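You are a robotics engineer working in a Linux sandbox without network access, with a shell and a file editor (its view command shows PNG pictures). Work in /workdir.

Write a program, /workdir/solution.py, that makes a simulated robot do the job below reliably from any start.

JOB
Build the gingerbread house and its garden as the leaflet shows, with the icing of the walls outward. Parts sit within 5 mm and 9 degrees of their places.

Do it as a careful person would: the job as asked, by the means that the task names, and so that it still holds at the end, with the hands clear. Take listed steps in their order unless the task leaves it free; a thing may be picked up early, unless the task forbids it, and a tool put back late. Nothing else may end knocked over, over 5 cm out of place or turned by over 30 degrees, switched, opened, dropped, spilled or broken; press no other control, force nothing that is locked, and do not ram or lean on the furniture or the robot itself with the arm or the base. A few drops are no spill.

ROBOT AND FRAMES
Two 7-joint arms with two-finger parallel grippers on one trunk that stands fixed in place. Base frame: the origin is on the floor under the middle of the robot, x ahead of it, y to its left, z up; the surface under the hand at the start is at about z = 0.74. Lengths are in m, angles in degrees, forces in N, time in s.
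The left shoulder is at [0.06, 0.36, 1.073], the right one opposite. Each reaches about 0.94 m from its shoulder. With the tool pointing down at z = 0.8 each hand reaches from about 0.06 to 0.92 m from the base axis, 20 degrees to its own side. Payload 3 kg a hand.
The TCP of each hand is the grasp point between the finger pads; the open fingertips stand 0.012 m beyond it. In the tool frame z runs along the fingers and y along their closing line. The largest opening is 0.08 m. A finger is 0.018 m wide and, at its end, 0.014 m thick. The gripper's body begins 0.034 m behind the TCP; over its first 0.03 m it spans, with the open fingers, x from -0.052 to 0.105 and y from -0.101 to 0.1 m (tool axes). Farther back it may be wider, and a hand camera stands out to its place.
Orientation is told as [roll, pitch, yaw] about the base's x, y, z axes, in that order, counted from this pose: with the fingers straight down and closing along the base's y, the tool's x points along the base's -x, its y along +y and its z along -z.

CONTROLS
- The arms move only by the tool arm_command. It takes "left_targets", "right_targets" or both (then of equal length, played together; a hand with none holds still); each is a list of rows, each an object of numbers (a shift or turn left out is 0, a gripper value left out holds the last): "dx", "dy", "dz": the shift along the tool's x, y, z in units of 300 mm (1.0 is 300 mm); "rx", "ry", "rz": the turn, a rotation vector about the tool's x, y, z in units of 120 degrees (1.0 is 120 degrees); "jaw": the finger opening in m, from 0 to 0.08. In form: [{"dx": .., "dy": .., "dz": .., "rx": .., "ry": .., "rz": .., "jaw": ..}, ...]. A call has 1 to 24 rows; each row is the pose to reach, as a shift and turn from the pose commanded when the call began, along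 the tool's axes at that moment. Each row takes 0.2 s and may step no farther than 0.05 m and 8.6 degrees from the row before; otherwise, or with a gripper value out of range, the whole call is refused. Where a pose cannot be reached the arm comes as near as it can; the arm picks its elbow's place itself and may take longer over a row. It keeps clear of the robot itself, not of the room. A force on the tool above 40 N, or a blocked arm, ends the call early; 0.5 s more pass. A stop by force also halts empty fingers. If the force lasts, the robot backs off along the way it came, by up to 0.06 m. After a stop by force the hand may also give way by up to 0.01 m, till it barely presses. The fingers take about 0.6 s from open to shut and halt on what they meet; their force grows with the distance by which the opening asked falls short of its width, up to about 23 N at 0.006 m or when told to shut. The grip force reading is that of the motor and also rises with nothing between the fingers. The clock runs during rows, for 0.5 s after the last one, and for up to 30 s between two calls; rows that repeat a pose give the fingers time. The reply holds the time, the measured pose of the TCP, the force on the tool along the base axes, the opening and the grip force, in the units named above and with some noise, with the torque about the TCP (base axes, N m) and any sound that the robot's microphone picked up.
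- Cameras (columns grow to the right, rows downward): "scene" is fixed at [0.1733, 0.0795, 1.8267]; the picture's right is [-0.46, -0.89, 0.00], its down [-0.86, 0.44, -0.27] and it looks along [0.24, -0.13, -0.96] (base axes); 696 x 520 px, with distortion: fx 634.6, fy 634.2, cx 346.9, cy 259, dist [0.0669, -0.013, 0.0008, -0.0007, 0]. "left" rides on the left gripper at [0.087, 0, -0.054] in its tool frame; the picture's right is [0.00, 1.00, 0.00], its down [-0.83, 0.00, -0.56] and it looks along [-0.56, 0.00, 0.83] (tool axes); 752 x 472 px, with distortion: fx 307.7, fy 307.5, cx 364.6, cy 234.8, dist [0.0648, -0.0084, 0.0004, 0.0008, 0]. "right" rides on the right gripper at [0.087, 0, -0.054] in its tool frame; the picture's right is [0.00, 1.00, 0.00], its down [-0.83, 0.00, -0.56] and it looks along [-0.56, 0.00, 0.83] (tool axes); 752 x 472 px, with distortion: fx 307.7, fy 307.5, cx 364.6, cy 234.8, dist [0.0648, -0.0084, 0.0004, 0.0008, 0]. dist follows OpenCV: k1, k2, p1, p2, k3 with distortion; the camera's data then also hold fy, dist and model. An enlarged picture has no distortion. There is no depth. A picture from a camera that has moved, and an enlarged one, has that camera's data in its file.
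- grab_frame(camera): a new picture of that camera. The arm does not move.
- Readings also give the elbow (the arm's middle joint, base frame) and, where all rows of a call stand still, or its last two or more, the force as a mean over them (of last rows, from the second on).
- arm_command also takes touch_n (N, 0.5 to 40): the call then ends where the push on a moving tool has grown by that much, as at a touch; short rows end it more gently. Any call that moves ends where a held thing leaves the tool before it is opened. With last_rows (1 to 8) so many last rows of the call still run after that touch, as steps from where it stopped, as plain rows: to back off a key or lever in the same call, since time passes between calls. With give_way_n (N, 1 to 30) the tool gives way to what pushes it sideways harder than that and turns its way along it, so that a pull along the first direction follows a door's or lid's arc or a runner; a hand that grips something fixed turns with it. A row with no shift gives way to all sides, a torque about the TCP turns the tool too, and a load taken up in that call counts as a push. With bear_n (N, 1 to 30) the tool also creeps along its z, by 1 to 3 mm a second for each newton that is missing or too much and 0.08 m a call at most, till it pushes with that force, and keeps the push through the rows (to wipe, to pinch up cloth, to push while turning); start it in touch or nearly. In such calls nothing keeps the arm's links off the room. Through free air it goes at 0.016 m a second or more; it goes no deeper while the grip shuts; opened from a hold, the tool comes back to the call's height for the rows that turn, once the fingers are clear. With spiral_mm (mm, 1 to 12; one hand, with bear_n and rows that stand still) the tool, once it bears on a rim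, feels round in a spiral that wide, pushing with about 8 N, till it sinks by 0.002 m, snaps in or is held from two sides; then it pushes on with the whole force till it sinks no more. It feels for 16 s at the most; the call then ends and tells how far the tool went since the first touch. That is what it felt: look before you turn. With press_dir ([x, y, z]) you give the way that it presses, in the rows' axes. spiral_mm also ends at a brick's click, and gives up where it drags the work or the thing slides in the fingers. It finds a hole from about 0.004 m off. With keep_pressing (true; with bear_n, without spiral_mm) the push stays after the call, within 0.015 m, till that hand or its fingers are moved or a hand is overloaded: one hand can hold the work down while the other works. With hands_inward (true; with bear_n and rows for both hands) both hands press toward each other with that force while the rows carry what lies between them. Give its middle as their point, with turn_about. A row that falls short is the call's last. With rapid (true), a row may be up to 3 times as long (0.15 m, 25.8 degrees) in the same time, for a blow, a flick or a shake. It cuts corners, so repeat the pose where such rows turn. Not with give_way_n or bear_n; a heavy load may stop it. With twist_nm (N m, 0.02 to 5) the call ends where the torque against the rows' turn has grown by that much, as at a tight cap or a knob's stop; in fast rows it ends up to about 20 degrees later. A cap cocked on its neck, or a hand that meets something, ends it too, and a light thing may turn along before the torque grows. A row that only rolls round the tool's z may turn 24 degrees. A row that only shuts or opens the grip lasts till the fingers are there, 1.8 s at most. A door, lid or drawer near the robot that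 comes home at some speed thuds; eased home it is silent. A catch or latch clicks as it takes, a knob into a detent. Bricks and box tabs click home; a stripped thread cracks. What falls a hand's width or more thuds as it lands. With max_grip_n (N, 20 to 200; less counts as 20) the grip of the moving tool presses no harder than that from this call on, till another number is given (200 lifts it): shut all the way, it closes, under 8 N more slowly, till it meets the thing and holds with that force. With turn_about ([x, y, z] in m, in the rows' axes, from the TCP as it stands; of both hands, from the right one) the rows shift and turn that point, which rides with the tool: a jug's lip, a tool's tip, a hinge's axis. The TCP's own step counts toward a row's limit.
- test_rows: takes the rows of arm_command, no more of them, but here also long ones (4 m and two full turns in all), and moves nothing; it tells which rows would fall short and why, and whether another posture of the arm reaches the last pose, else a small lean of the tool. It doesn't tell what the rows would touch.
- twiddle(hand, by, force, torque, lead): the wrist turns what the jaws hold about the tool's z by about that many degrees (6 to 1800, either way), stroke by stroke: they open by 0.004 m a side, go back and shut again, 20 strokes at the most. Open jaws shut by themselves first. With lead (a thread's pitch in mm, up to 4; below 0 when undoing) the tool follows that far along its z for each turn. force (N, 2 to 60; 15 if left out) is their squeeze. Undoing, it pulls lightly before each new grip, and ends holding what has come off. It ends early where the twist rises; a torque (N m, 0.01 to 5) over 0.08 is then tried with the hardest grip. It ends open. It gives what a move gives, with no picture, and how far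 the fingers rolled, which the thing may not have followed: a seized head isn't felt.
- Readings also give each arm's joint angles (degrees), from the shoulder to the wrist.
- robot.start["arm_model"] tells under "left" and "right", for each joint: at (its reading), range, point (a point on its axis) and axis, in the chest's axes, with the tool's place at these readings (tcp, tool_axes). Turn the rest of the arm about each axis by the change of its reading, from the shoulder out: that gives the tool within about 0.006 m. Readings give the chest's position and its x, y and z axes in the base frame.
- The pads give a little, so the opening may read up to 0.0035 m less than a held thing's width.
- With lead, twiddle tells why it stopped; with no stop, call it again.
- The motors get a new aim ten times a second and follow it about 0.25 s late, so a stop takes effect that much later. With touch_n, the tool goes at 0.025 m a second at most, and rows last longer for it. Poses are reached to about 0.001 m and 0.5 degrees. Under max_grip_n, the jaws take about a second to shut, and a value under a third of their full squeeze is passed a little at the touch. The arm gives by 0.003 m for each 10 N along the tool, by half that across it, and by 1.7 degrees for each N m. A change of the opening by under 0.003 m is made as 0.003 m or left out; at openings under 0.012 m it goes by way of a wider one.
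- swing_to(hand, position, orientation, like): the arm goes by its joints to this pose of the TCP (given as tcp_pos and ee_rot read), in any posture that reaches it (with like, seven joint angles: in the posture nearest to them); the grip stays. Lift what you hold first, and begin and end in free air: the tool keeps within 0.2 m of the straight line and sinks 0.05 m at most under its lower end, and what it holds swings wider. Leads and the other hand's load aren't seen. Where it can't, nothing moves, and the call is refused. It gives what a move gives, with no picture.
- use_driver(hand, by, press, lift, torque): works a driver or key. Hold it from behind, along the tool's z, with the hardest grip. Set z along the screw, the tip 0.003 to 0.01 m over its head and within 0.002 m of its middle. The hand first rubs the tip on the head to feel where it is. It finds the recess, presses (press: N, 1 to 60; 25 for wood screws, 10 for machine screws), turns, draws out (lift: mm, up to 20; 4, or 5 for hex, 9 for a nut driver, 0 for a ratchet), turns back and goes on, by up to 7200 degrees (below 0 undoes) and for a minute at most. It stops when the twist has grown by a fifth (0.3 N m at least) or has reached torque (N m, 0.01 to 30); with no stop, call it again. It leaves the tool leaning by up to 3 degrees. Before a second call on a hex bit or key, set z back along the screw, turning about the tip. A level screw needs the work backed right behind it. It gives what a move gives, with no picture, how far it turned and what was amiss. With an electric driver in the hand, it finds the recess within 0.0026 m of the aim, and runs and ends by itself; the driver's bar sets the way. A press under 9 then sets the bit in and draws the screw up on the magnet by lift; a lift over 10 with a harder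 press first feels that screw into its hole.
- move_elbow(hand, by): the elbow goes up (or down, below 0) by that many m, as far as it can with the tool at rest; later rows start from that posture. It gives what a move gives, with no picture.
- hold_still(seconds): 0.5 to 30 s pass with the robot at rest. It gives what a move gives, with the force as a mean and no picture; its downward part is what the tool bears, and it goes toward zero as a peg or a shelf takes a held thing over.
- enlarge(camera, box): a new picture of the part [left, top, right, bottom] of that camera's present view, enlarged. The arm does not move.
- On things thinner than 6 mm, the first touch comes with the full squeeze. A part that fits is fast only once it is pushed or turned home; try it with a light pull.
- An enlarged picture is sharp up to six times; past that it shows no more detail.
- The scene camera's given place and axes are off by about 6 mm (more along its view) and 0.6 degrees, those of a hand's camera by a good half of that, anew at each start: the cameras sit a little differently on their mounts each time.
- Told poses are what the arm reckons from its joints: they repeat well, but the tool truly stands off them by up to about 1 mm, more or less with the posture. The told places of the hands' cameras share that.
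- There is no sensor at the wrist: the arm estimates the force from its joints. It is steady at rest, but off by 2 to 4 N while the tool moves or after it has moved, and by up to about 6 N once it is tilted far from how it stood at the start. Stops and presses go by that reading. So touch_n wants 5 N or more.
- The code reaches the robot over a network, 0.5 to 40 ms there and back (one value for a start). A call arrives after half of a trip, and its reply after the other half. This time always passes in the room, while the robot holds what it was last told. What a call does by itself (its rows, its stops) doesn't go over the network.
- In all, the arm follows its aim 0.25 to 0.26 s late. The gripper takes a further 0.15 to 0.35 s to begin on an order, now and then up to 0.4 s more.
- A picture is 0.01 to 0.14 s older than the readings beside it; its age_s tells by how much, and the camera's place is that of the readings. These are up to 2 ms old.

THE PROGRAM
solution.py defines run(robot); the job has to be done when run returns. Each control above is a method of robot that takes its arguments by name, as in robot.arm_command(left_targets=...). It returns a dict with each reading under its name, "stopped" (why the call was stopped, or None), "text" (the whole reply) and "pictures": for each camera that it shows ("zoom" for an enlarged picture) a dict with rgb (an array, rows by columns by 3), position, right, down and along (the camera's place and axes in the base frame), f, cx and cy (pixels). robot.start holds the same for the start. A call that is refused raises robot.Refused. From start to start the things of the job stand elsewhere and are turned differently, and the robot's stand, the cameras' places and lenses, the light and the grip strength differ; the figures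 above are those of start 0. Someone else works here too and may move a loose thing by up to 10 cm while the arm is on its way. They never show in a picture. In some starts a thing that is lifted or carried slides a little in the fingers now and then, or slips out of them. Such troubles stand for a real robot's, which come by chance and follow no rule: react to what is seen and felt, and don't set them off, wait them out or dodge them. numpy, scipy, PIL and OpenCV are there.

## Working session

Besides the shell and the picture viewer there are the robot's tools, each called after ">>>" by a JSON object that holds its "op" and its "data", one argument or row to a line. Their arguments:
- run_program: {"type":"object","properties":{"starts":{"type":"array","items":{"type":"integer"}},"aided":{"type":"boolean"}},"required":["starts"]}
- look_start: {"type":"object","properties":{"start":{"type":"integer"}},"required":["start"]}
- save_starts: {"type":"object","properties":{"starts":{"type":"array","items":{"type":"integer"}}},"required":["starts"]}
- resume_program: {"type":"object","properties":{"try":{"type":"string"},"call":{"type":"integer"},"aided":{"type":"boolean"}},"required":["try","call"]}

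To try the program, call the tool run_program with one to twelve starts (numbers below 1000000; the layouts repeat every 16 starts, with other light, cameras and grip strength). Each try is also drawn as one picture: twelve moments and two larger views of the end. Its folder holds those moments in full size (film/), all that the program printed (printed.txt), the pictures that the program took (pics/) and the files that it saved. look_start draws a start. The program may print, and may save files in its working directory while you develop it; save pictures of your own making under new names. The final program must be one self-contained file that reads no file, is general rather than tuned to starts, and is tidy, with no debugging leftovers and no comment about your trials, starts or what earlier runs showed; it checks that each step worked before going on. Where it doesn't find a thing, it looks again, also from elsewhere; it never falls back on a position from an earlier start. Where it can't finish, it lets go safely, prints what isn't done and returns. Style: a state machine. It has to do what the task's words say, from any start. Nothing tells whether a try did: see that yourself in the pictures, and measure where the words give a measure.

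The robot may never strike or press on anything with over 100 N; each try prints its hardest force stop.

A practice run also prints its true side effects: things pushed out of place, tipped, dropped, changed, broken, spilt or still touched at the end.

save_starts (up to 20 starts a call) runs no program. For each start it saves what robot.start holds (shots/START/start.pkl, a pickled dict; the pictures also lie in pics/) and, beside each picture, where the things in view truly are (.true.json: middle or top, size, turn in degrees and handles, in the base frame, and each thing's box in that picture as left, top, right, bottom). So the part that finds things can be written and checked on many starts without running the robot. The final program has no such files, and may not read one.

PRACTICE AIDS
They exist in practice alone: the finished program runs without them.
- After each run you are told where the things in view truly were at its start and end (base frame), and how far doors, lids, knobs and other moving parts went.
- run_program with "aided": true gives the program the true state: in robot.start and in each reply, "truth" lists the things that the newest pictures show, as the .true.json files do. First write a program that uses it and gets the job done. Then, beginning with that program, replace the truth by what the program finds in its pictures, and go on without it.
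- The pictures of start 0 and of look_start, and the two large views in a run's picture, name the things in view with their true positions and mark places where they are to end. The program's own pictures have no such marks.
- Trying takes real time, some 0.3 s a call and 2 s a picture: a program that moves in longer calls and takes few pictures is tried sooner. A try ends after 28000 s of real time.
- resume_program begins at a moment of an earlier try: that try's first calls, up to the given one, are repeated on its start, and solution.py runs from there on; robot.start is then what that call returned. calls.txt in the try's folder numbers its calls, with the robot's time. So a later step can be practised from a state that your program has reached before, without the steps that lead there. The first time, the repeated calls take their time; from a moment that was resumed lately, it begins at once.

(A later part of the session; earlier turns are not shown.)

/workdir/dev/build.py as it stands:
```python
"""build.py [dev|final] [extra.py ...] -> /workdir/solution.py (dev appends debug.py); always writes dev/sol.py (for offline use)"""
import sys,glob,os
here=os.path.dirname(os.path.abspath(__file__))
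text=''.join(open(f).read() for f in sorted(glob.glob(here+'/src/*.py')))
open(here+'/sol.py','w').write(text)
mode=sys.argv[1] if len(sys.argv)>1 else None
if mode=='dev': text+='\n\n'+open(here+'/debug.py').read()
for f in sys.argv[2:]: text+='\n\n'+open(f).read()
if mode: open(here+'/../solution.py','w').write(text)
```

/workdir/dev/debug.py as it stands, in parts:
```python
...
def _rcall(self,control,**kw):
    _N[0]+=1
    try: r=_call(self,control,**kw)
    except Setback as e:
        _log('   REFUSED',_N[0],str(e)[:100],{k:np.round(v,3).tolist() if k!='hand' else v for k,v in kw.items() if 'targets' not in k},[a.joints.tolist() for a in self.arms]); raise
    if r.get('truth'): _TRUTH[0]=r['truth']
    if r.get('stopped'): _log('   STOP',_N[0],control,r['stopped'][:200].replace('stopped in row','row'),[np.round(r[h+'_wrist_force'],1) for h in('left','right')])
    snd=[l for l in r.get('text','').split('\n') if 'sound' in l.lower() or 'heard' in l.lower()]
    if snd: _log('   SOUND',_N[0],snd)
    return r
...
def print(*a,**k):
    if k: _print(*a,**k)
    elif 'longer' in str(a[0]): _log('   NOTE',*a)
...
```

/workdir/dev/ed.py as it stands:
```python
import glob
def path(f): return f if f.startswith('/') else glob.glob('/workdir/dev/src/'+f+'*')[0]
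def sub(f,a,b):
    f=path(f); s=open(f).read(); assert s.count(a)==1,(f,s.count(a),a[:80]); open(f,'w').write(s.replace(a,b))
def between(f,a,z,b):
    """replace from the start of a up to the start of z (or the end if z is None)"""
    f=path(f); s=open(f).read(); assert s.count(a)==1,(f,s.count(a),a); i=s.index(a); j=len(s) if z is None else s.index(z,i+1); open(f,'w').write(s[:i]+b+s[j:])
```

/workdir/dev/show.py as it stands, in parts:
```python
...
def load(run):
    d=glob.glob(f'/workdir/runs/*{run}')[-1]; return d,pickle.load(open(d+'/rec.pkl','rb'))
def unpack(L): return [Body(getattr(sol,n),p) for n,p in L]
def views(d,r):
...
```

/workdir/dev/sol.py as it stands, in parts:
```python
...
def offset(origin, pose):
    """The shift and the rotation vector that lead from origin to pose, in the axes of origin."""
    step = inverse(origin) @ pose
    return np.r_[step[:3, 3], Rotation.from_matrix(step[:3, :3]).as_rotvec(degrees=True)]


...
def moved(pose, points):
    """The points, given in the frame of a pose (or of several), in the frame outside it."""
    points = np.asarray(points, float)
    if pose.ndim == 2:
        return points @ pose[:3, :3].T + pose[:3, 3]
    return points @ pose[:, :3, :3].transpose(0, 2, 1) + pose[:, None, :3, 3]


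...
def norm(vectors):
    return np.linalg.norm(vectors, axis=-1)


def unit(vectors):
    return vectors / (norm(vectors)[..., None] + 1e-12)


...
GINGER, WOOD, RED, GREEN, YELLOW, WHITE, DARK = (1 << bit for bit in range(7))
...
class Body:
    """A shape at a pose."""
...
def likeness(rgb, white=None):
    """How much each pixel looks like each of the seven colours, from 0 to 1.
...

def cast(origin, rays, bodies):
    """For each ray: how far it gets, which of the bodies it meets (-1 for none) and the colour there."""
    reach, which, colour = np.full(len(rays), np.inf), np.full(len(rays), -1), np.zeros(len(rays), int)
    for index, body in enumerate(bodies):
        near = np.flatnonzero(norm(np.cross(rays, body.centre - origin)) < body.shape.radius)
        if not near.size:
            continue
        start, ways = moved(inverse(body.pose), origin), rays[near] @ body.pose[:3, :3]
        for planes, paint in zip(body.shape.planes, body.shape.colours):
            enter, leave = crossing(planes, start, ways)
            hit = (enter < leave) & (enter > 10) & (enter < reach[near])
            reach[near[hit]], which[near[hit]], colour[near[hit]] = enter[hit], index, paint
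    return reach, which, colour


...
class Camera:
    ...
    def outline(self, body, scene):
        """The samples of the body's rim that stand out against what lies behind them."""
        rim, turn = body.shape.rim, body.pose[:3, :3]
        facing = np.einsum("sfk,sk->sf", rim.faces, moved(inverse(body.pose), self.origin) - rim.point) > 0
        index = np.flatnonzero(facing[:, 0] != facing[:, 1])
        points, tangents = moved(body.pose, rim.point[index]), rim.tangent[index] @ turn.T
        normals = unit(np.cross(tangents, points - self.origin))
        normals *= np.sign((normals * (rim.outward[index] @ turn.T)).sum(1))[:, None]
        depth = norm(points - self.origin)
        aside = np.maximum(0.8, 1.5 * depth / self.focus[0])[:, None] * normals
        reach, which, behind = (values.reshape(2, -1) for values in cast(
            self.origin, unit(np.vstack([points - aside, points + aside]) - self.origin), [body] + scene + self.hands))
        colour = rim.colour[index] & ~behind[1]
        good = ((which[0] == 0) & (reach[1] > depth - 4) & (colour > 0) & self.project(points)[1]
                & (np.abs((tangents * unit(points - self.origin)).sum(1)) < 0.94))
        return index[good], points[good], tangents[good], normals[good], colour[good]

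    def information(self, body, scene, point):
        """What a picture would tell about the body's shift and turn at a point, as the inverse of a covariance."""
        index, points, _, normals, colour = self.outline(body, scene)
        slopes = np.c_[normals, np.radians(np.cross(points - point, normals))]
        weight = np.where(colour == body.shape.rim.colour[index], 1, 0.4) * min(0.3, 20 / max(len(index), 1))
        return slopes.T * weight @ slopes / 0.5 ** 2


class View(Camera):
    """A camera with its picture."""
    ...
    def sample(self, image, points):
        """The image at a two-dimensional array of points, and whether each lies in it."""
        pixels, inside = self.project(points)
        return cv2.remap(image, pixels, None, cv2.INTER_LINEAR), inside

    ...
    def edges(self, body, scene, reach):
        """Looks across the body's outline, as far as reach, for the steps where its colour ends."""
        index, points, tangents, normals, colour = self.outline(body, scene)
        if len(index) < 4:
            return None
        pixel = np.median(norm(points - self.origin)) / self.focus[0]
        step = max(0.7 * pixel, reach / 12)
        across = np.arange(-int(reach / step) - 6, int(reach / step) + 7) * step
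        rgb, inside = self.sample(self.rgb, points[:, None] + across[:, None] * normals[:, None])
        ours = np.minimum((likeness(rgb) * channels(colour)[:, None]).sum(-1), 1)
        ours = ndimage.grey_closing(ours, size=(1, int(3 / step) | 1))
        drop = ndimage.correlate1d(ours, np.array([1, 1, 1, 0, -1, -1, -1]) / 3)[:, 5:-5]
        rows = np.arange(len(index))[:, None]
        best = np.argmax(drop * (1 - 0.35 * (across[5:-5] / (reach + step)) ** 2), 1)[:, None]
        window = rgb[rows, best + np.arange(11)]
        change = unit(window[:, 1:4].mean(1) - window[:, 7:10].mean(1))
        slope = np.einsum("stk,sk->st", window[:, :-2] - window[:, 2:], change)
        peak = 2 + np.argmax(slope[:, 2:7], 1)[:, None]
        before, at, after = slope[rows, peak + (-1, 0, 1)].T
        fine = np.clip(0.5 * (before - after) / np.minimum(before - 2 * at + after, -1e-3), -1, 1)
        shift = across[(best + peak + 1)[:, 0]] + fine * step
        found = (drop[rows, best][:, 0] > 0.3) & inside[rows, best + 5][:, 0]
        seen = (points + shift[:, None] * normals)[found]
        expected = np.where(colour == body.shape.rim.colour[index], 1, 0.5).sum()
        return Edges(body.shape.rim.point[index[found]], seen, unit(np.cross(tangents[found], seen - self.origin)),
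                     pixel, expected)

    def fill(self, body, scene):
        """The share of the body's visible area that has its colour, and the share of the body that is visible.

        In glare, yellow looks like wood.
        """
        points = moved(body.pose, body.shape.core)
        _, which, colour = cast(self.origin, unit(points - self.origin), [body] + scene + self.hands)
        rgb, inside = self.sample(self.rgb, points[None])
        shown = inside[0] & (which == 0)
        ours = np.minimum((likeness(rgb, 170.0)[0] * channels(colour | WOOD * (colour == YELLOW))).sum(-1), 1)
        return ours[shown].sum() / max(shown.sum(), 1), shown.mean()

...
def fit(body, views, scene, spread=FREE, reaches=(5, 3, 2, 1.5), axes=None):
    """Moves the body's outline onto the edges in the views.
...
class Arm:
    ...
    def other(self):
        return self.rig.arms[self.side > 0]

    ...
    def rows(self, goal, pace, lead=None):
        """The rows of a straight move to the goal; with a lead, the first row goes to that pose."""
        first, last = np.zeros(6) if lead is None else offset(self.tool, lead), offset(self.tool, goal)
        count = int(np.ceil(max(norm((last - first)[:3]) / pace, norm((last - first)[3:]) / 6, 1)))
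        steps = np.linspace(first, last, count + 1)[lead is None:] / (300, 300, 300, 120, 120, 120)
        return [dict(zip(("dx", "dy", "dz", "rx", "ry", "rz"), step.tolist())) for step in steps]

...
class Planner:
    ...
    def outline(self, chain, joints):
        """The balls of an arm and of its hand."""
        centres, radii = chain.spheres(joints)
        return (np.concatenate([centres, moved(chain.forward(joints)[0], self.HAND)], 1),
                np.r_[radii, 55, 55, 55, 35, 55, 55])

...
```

```bash
cd /workdir/dev && cat show.py; cat src/35_search.py; for s in ../runs/029_start*; do echo -n "$(basename $s) "; grep -h "judge ROOF" $s/log.txt | awk '{printf "%s ", substr($(NF>0?0:0),index($0,"q=")+2,4)}' | cut -c1-100; echo; done
```

```text
"""show.py RUN idx idx ... : overlays of recorded fits -> pics/a.png ; 'f' prefix = full picture"""
from off import *
import glob,sol
def load(run):
    d=glob.glob(f'/workdir/runs/*{run}')[-1]; return d,pickle.load(open(d+'/rec.pkl','rb'))
def unpack(L): return [Body(getattr(sol,n),p) for n,p in L]
def views(d,r):
    out=[]
    for v in r['views']:
        calls=[l.split() for l in open(d+'/calls.txt') if l[0].isdigit()]
        k=[int(l[0]) for l in calls if l[3] in('grab_frame','enlarge')].index(v['n'])
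        f=sorted((g for g in glob.glob(d+'/pics/*.png') if '/000_' not in g),key=lambda g:int(os.path.basename(g).split('_')[0]))[k]
        p=dict(rgb=cv2.imread(f)[...,::-1],f=v['focus'][0],fy=v['focus'][1],cx=v['middle'][0]+.5,cy=v['middle'][1]+.5,dist=v['lens'])
        out.append(View(p,v['pose'],unpack(v['hands']),v['gain'])); out[-1].n=v['n']
    return out
if __name__=='__main__':
    ims=[];full=False
    for a in sys.argv[1:]:
        if 'start' in a: d,R=load(a); continue
        full=a[0]=='f'; k=int(a.lstrip('f')); r=R['rec'][k]; sh=getattr(sol,r['name']); b=Body(sh.squashed(*r['sq']) if r.get('sq') else sh,r['pose']); sc=unpack(r['scene'])
        for v in views(d,r):
            im=draw(v,[b]+sc,[b]+sc) if full else draw(v,[b],sc,crop=b,size=380)
            ims.append(label(im,f"#{k} {r['who']} {r['name']} v{v.n} q{r['q']:.2f}"))
    grid(ims,2 if full else min(4,len(ims)))


def ground(points, slabs, table):
    """The height of the table, or of the slab on it, under each point."""
    height = np.full(points.shape[:-1], table)
    for body in slabs:
        local = moved(inverse(body.pose), points)
        height[(np.abs(local[..., :2]) < body.shape.pieces[0][:, :2].max(0)).all(-1)] = body.pose[2, 3]
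    return height


class Search:
    """Looks for a loose thing in views of a scene, by where its colours agree in all of the views."""

    TURNS = twist(np.c_[np.zeros((2500, 3)), Rotation.random(2500, 0).as_rotvec(degrees=True)])

    def __init__(self, shape, views, scene, floor):
        self.shape, self.views, self.scene, self.floor = shape, views, scene, floor
        self.random = np.random.default_rng(0)
        self.mark = shape.colours[0]
        self.marked = shape.core[shape.core_colour == self.mark]
        self.maps = {colour: [self.unexplained(view, colour) for view in views] for colour in set(shape.colours)}

    def unexplained(self, view, colour):
        """The view's map of a colour with stripes and icing closed, and with 0 where known things may have that colour."""
        colour = RED if colour == STRIPED else colour
        image = view.map(colour)
        if self.mark == STRIPED or colour == GINGER:
            width = int(view.focus[0] / (45 if colour == GINGER else 30)) | 1
            image = cv2.morphologyEx(image, cv2.MORPH_CLOSE, cv2.getStructuringElement(cv2.MORPH_ELLIPSE, (width, width)))
        return image * ~view.cover(self.scene, colour | GINGER * (colour in (RED, GREEN)))

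    def seeds(self, area, count):
        """Points in the area, a pair of corners, where something of the thing's colour seems to be."""
        step, size = 4.0, norm(self.marked - self.marked.mean(0)).max()
        xs, ys, zs = (np.arange(low, high, step) for low, high in zip(*area))
        points = np.stack(np.meshgrid(zs, ys, xs, indexing="ij")[::-1], -1)
        votes = sum(np.maximum(view.sample(image, points.reshape(-1, len(xs), 3))[0], -0.5)
                    for view, image in zip(self.views, self.maps[self.mark])).reshape(points.shape[:3])
        votes = ndimage.gaussian_filter(np.maximum(votes - 0.8, 0) * (points[..., 2] > self.floor(points[0])),
                                        min(size / 3, 9) / step)
        seeds = []
        while len(seeds) < count and votes.max() > 0.03:
            seeds.append(points.reshape(-1, 3)[np.argmax(votes)])
            votes[norm(points - seeds[-1]) < min(1.3 * size, 30)] = 0
        return seeds

    def agreement(self, poses, weights):
        """For each pose: how well the thing would lie within its colours in the views, and above the ground."""
        total = 0.0
        for colour, images in self.maps.items():
            points = moved(poses, self.shape.core[self.shape.core_colour == colour])
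            values = sum(weight * view.sample(image, points)[0]
                         for view, image, weight in zip(self.views, images, weights) if weight) / weights.sum()
            total += (values - 2 * ramp(self.floor(points) - points[..., 2], 0, 8)).mean(1) / len(self.maps)
        return total

    def guesses(self, seed):
        """Some different poses near the seed that agree well with the views, each after its score."""
        weights = np.array([view.sees(seed + box((-5, 5), (-5, 5), (3,)), self.scene, 8).mean() for view in self.views])
        if np.count_nonzero(weights) < 2:
            return []
        anchor = frame(-self.marked.mean(0))
        poses, starts, guesses = frame(seed) @ self.TURNS, [], []
        for pose in poses[np.argsort(-self.agreement(poses @ anchor, weights))[:200]]:
            if len(starts) < 4 and all(difference(self.shape, pose, other)[1] > 35 for other in starts):
                starts.append(pose)
        for pose in starts:
            spread = np.r_[np.ptp(self.marked, axis=0) / 7 + 1.5, 10, 10, 10]
            for _ in range(8):
                steps = self.random.normal(size=(120, 6)) * spread
                scores = self.agreement(pose @ twist(steps) @ anchor, weights)
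                best = np.argsort(-scores)[:15]
                pose, spread = pose @ twist(steps[best].mean(0)), 0.4 * spread + 0.6 * steps[best].std(0)
            guesses.append((scores[best].mean(), pose @ anchor))
        return guesses

    def fits(self, area, count=6):
        """The fits of the shape in the area, the best first."""
        guesses = sorted((guess for seed in self.seeds(area, count) for guess in self.guesses(seed)), key=lambda g: -g[0])
        fits = [(score, fit(Body(self.shape, pose), self.views, self.scene, reaches=(6, 4, 2.5, 1.5)))
                for score, pose in guesses[:2 * count] if score > max(0.1, guesses[0][0] - 0.45)]
        return [found for _, found in sorted(fits, key=lambda pair: -pair[1].quality - 0.5 * pair[0])]
029_start80 0.89 0.89 0.96 0.96 0.71 0.75 0.76 0.75 

029_start81 0.91 0.90 0.93 0.93 0.86 0.86 0.83 0.81 

029_start82 0.71 0.71 0.96 0.96 0.69 0.68 0.53 0.72 

029_start83 0.84 0.84 0.93 0.93 

029_start84 0.86 0.86 0.92 0.92 0.77 0.77 0.82 0.81 

029_start85 0.92 0.92 0.90 0.91 0.72 0.72 0.82 0.82 

029_start86 0.82 0.83 0.96 0.96 0.50 0.60 0.77 0.76 

029_start87 0.93 0.93 0.96 0.96 0.76 0.80 0.77 0.78 

029_start88 0.45 0.52 0.39 0.46 

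029_start91 0.96 0.96 0.81 0.81 

029_start94 0.93 0.92 0.97 0.97 0.57 0.60 0.76 0.77 

029_start95 0.94 0.92 0.94 0.94 0.79 0.79 0.81 0.81 
```

```bash
cd /workdir/dev && cat > t31.py <<'E'
from show import *
# per run: judge fits of ginger parts with lowest fill; their hue/sat/val
for run in sorted(glob.glob('/workdir/runs/029_start*'))+sorted(glob.glob('/workdir/runs/027_start*')):
    d,R=load(os.path.basename(run)); rows=[]
    for k,r in enumerate(R['rec']):
        if r['who']=='judge' and r['name'] in('ROOF','GABLE','WALL','FENCE') and k%2 and r['q']<.8:
            b=Body(getattr(sol,r['name']),r['pose']); sc=unpack(r['scene'])
            for v in views(d,r):
                f,s=v.fill(b,sc)
                if s>.3 and f<.6:
                    P=moved(b.pose,b.shape.core); _,w,c=cast(v.origin,unit(P-v.origin),[b]+sc+v.hands); rgb,ins=v.sample(v.rgb,P[None]); m=ins[0]&(w==0)&(c==GINGER)
                    hsv=cv2.cvtColor(rgb/np.float32(255),cv2.COLOR_RGB2HSV)[0][m]
                    rows.append((round(f,2),r['name'],k,v.n,np.median(hsv,0).round(2).tolist(),likeness(rgb,170.)[0][m].mean(0).round(1).tolist()))
    print(os.path.basename(run),len(rows),[(float(a),b,c,e,[round(x,2) for x in h],[round(x,1) for x in l[:3]+l[5:]]) for a,b,c,e,h,l in sorted(rows)[:1]])
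E
OMP_NUM_THREADS=1 python t31.py
```

```text
029_start80 0 []
029_start81 0 []
029_start82 1 [(0.6, 'ROOF', 619, 873, [26.17, 0.61, 0.82], [0.5, 0.1, 0.0, 0.2, 0.4])]
029_start83 0 []Traceback (most recent call last):
  File "/workdir/dev/t31.py", line 8, in <module>
    for v in views(d,r):
             ~~~~~^^^^^
  File "/workdir/dev/show.py", line 11, in views
    k=[int(l[0]) for l in calls if l[3] in('grab_frame','enlarge')].index(v['n'])
ValueError: 793 is not in list
```

```bash
cd /workdir/dev && sed -i "s/        _log('   REFUSED',_N\[0\]/        _N[0]-=1; _log('   REFUSED',_N[0]/" debug.py && sed -i 's/            for v in views(d,r):/            try: vs=views(d,r)\n            except ValueError: continue\n            for v in vs:/' t31.py && OMP_NUM_THREADS=1 python t31.py | grep -v " 0 \[\]"
```

```text
029_start82 1 [(0.6, 'ROOF', 619, 873, [26.17, 0.61, 0.82], [0.5, 0.1, 0.0, 0.2, 0.4])]
029_start85 4 [(0.58, 'FENCE', 613, 976, [21.74, 0.68, 0.29], [0.6, 0.1, 0.0, 0.0, 0.9])]
029_start86 2 [(0.49, 'ROOF', 539, 762, [24.19, 0.44, 0.73], [0.5, 0.2, 0.0, 0.2, 0.4])]
029_start88 3 [(0.54, 'ROOF', 147, 196, [23.62, 0.56, 0.63], [0.5, 0.2, 0.0, 0.2, 0.6])]
029_start94 1 [(0.41, 'ROOF', 559, 809, [23.51, 0.36, 0.69], [0.3, 0.2, 0.0, 0.3, 0.4])]
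027_start67 1 [(0.52, 'ROOF', 603, 857, [20.88, 0.39, 0.65], [0.5, 0.1, 0.0, 0.2, 0.4])]
027_start71 3 [(0.53, 'GABLE', 581, 933, [26.96, 0.63, 0.73], [0.5, 0.3, 0.1, 0.0, 0.7])]
```

```bash
cd /workdir/dev && cp -r src src_bak7 && python - <<'E'
from ed import *
sub('30','''def cast(origin, rays, bodies):''','''def in_glare(colour, behind):
    """The colours with that of wood added to ginger, which looks like it in glare, unless wood lies behind."""
    return colour | WOOD * ((colour == GINGER) & (behind != WOOD))


def cast(origin, rays, bodies):''')
sub('30','''        return index[good], points[good], tangents[good], normals[good], colour[good]
''','''        weight = np.where(colour == rim.colour[index], 1, 0.5)
        return index[good], points[good], tangents[good], normals[good], in_glare(colour, behind[1])[good], weight[good]
''')
sub('30','''        index, points, _, normals, colour = self.outline(body, scene)
        slopes = np.c_[normals, np.radians(np.cross(points - point, normals))]
        weight = np.where(colour == body.shape.rim.colour[index], 1, 0.4) * min(0.3, 20 / max(len(index), 1))
        return slopes.T * weight @ slopes / 0.5 ** 2
''','''        index, points, _, normals, _, weight = self.outline(body, scene)
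        slopes = np.c_[normals, np.radians(np.cross(points - point, normals))]
        return slopes.T * weight @ slopes * min(0.3, 20 / max(len(index), 1)) / 0.5 ** 2
''')
sub('30','''        index, points, tangents, normals, colour = self.outline(body, scene)
        if len''','''        index, points, tangents, normals, colour, weight = self.outline(body, scene)
        if len''')
sub('30','''        expected = np.where(colour == body.shape.rim.colour[index], 1, 0.5).sum()
''','')
sub('30','''                     pixel, expected)
''','''                     pixel, weight.sum())
''')
sub('30','''        _, which, colour = cast(self.origin, unit(points - self.origin), [body] + scene + self.hands)
        rgb, inside''','''        rays = unit(points - self.origin)
        _, which, colour = cast(self.origin, rays, [body] + scene + self.hands)
        colour = in_glare(colour, cast(self.origin, rays, [other for other in scene if other.shape.colours[0] == WOOD])[2])
        rgb, inside''')
sub('30','''        In glare, yellow looks like wood.''','''        In glare, yellow looks like wood too.''')
E
grep -n "outline(" *.py | grep -v "^sol.py" | head; cp sol.py sol_old.py; python build.py; cat off.py | head -30
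```

```text
off.py:22:        pts=view.outline(b,sc)[1]
"""offline helpers"""
import pickle,time,sys,os
from sol import *
np.set_printoptions(precision=2,suppress=True,linewidth=170)
def campose(p):
    T=np.eye(4); T[:3,:3]=Rotation.from_matrix(np.array([p['right'],p['down'],p['along']]).T).as_matrix(); T[:3,3]=np.array(p['position'])*1000; return T
def toolpose(rep,h): return frame(np.array(rep[h+'_tcp_pos'])*1000,*rep[h+'_ee_rot'])@DOWN
def handbodies(T,w): return [Body(PALM,T),Body(FINGER,T@frame((0,w/2,0))),Body(FINGER,T@HALF_TURN@frame((0,w/2,0)))]
def mkview(e,corr=None,gain=1):
    T=campose(e['p']); T=T if corr is None else corr(e['h'],T)
    return View(e['p'],T,handbodies(toolpose(e['rep'],e['h']),e['rep'][e['h']+'_grip_width']*1000),gain)
def draw(view,bodies,scene=None,zoom=1,crop=None,edges=False,size=None):
    im=np.clip(view.rgb,0,255).astype(np.uint8)[...,::-1].copy(); o=np.zeros(2)
    if crop is not None:
        c,ins=view.project(crop.centre[None]); r=1.35*crop.shape.radius*view.focus[0]/norm(crop.centre-view.origin)+6
        if size: zoom=size/(2*r)
        o=c[0]-r; n=size or int(2*r*zoom)
        im=cv2.warpAffine(im,np.array([[zoom,0,-o[0]*zoom],[0,zoom,-o[1]*zoom]],float),(n,n),flags=cv2.INTER_CUBIC)
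    elif zoom!=1: im=cv2.warpAffine(im,np.array([[zoom,0,0],[0,zoom,0]],float),(int(im.shape[1]*zoom),int(im.shape[0]*zoom)),flags=cv2.INTER_CUBIC)
    for b in bodies:
        sc=[x for x in (scene if scene is not None else bodies) if x is not b and x.shape is not b.shape or norm(x.centre-b.centre)>12]
        pts=view.outline(b,sc)[1]
        for u in view.project(pts)[0]: cv2.circle(im,tuple(((u-o)*zoom*8).astype(int)),6,(255,255,0),-1,cv2.LINE_AA,3)
        if edges and (e:=view.edges(b,sc,2)):
            for u in view.project(e.seen)[0]: cv2.circle(im,tuple(((u-o)*zoom*8).astype(int)),6,(255,0,255),-1,cv2.LINE_AA,3)
    return im
def grid(ims,cols,f='/workdir/pics/a.png',scale=1):
    h=max(i.shape[0] for i in ims);w=max(i.shape[1] for i in ims);rows=-(-len(ims)//cols)
    M=np.zeros((h*rows,w*cols,3),np.uint8)
    for k,i in enumerate(ims): M[k//cols*h:k//cols*h+i.shape[0],k%cols*w:k%cols*w+i.shape[1]]=i
```

```bash
cd /workdir/dev && cat > t32.py <<'E'
"""old vs new quality of recorded fits (tight refit at the recorded pose)"""
from show import *
import sol_old as old, collections
def oviews(vs): 
    out=[]
    for v in vs:
        o=old.View.__new__(old.View); o.__dict__.update(v.__dict__); o.maps={}; out.append(o)
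    return out
st=collections.defaultdict(list)
for run in sys.argv[1:]:
    d,R=load(run)
    for k,r in enumerate(R['rec']):
        if r['who'] in('judge','approach','fit_part','refine') and r['name'] in('ROOF','GABLE','WALL','FENCE','LOWER_TREE','UPPER_TREE') and (k%2 or r['who']!='judge'):
            b=Body(getattr(sol,r['name']),r['pose']); sc=unpack(r['scene'])
            try: vs=views(d,r)
            except ValueError: continue
            a=old.fit(b,oviews(vs),sc,(1,1,1,1,1,1),(2.5,1.5)); n=fit(b,vs,sc,(1,1,1,1,1,1),(2.5,1.5))
            st[r['name'],r['who']].append((a.quality,n.quality,norm(offset(a.pose,n.pose)[:3])))
            if abs(a.quality-n.quality)>.12: print(run,k,r['who'],r['name'],round(a.quality,2),round(n.quality,2))
for k,v in sorted(st.items()): v=np.array(v); print(k,len(v),'mean',v.mean(0),'min',v.min(0)[:2],'maxshift',v[:,2].max().round(1))
E
OMP_NUM_THREADS=1 python t32.py 029_start88 029_start86 029_start94 029_start83 027_start71
```

```text
029_start88 143 judge ROOF 0.44 0.83
029_start88 147 judge ROOF 0.39 0.8
029_start86 155 judge ROOF 0.83 0.97
029_start86 501 judge FENCE 0.85 0.72
029_start86 527 judge LOWER_TREE 0.77 0.9
029_start86 529 judge LOWER_TREE 0.64 0.78
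029_start86 539 judge ROOF 0.52 0.78
029_start94 271 judge UPPER_TREE 0.63 0.78
029_start94 505 judge FENCE 0.92 0.79
029_start94 547 judge LOWER_TREE 0.76 0.9
029_start83 239 refine UPPER_TREE 0.87 0.7
029_start83 240 approach UPPER_TREE 0.91 0.72
027_start71 593 judge LOWER_TREE 0.62 0.85
027_start71 595 judge LOWER_TREE 0.71 0.84
('FENCE', 'approach') 6 mean [0.88 0.88 0.01] min [0.72 0.71] maxshift 0.0
('FENCE', 'fit_part') 16 mean [0.94 0.93 0.03] min [0.8  0.78] maxshift 0.1
('FENCE', 'judge') 13 mean [0.84 0.81 0.13] min [0.68 0.67] maxshift 0.8
('GABLE', 'approach') 10 mean [0.95 0.92 0.41] min [0.89 0.79] maxshift 1.5
('GABLE', 'fit_part') 10 mean [0.91 0.89 0.05] min [0.87 0.81] maxshift 0.2
('GABLE', 'judge') 17 mean [0.85 0.86 0.09] min [0.65 0.66] maxshift 0.3
('LOWER_TREE', 'approach') 8 mean [0.95 0.95 0.04] min [0.89 0.89] maxshift 0.3
('LOWER_TREE', 'fit_part') 12 mean [0.82 0.82 0.01] min [0.66 0.65] maxshift 0.1
('LOWER_TREE', 'judge') 15 mean [0.79 0.82 0.36] min [0.62 0.73] maxshift 1.1
('ROOF', 'approach') 13 mean [0.98 0.98 0.04] min [0.95 0.95] maxshift 0.4
('ROOF', 'judge') 16 mean [0.77 0.86 0.1 ] min [0.39 0.71] maxshift 0.4
('ROOF', 'refine') 27 mean [0.91 0.91 0.02] min [0.79 0.77] maxshift 0.3
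('UPPER_TREE', 'approach') 9 mean [0.9  0.87 0.23] min [0.86 0.72] maxshift 1.0
('UPPER_TREE', 'fit_part') 14 mean [0.65 0.64 0.14] min [0. 0.] maxshift 0.7
('UPPER_TREE', 'judge') 14 mean [0.8  0.83 0.17] min [0.48 0.5 ] maxshift 0.5
('UPPER_TREE', 'refine') 2 mean [0.85 0.77 0.29] min [0.83 0.7 ] maxshift 0.4
('WALL', 'approach') 10 mean [0.95 0.93 0.03] min [0.86 0.86] maxshift 0.2
('WALL', 'fit_part') 10 mean [0.83 0.82 0.07] min [0.75 0.74] maxshift 0.1
('WALL', 'judge') 20 mean [0.79 0.78 0.17] min [0. 0.] maxshift 1.3
```

```bash
cd /workdir; ls; ls dev dev/src; wc -l dev/src/*.py; ls runs | tail -30
```

```text
dev
pics
runs
shots
solution.py
start0
tr.py
dev:
ba0.py
ba1.py
build.py
cal009.pkl
cal4.npy
corr4r.npy
debug.py
ed.py
ex1.py
ex2.py
k1.pkl
k1.py
k2.py
kin.out
kin.py
kin.txt
lib0.py
m1.py
m2.py
m3.py
mont.py
off.py
p1.py
p2.py
p3.py
p4.py
p5.py
p6.py
refined.pkl
s0.py
show.py
sim.py
sol.py
sol_old.py
src
src_bak4
src_bak5
src_bak6
src_bak7
sum.py
t1.py
t10.py
t11.py
t12.py
t13.py
t14.py
t15.py
t16.py
t17.py
t18.py
t19.py
t2.py
t20.py
t21.py
t22.py
t23.py
t24.py
t25.py
t26.py
t27.py
t28.py
t29.py
t3.py
t30.py
t31.py
t32.py
t4.py
t5.py
t6.py
t7.py
t8.py
t9.py
u.py
w27.py
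x.py
x_close.py

dev/src:
10_geometry.py
20_shapes.py
30_vision.py
35_search.py
40_parts.py
50_arm.py
60_plan.py
65_world.py
70_job.py
    92 dev/src/10_geometry.py
   195 dev/src/20_shapes.py
   322 dev/src/30_vision.py
    83 dev/src/35_search.py
   178 dev/src/40_parts.py
   213 dev/src/50_arm.py
   293 dev/src/60_plan.py
   442 dev/src/65_world.py
   449 dev/src/70_job.py
  2267 total
029_start84
029_start85
029_start86
029_start87
029_start88
029_start91
029_start94
029_start95
030_start86
031_start86
032_start86
033_start86
034_start80
034_start81
034_start82
034_start84
034_start86
034_start87
034_start91
034_start94
034_start95
035_start82
035_start86
036_start80
036_start82
036_start86
037_start80
037_start86
037_start87
037_start91
```

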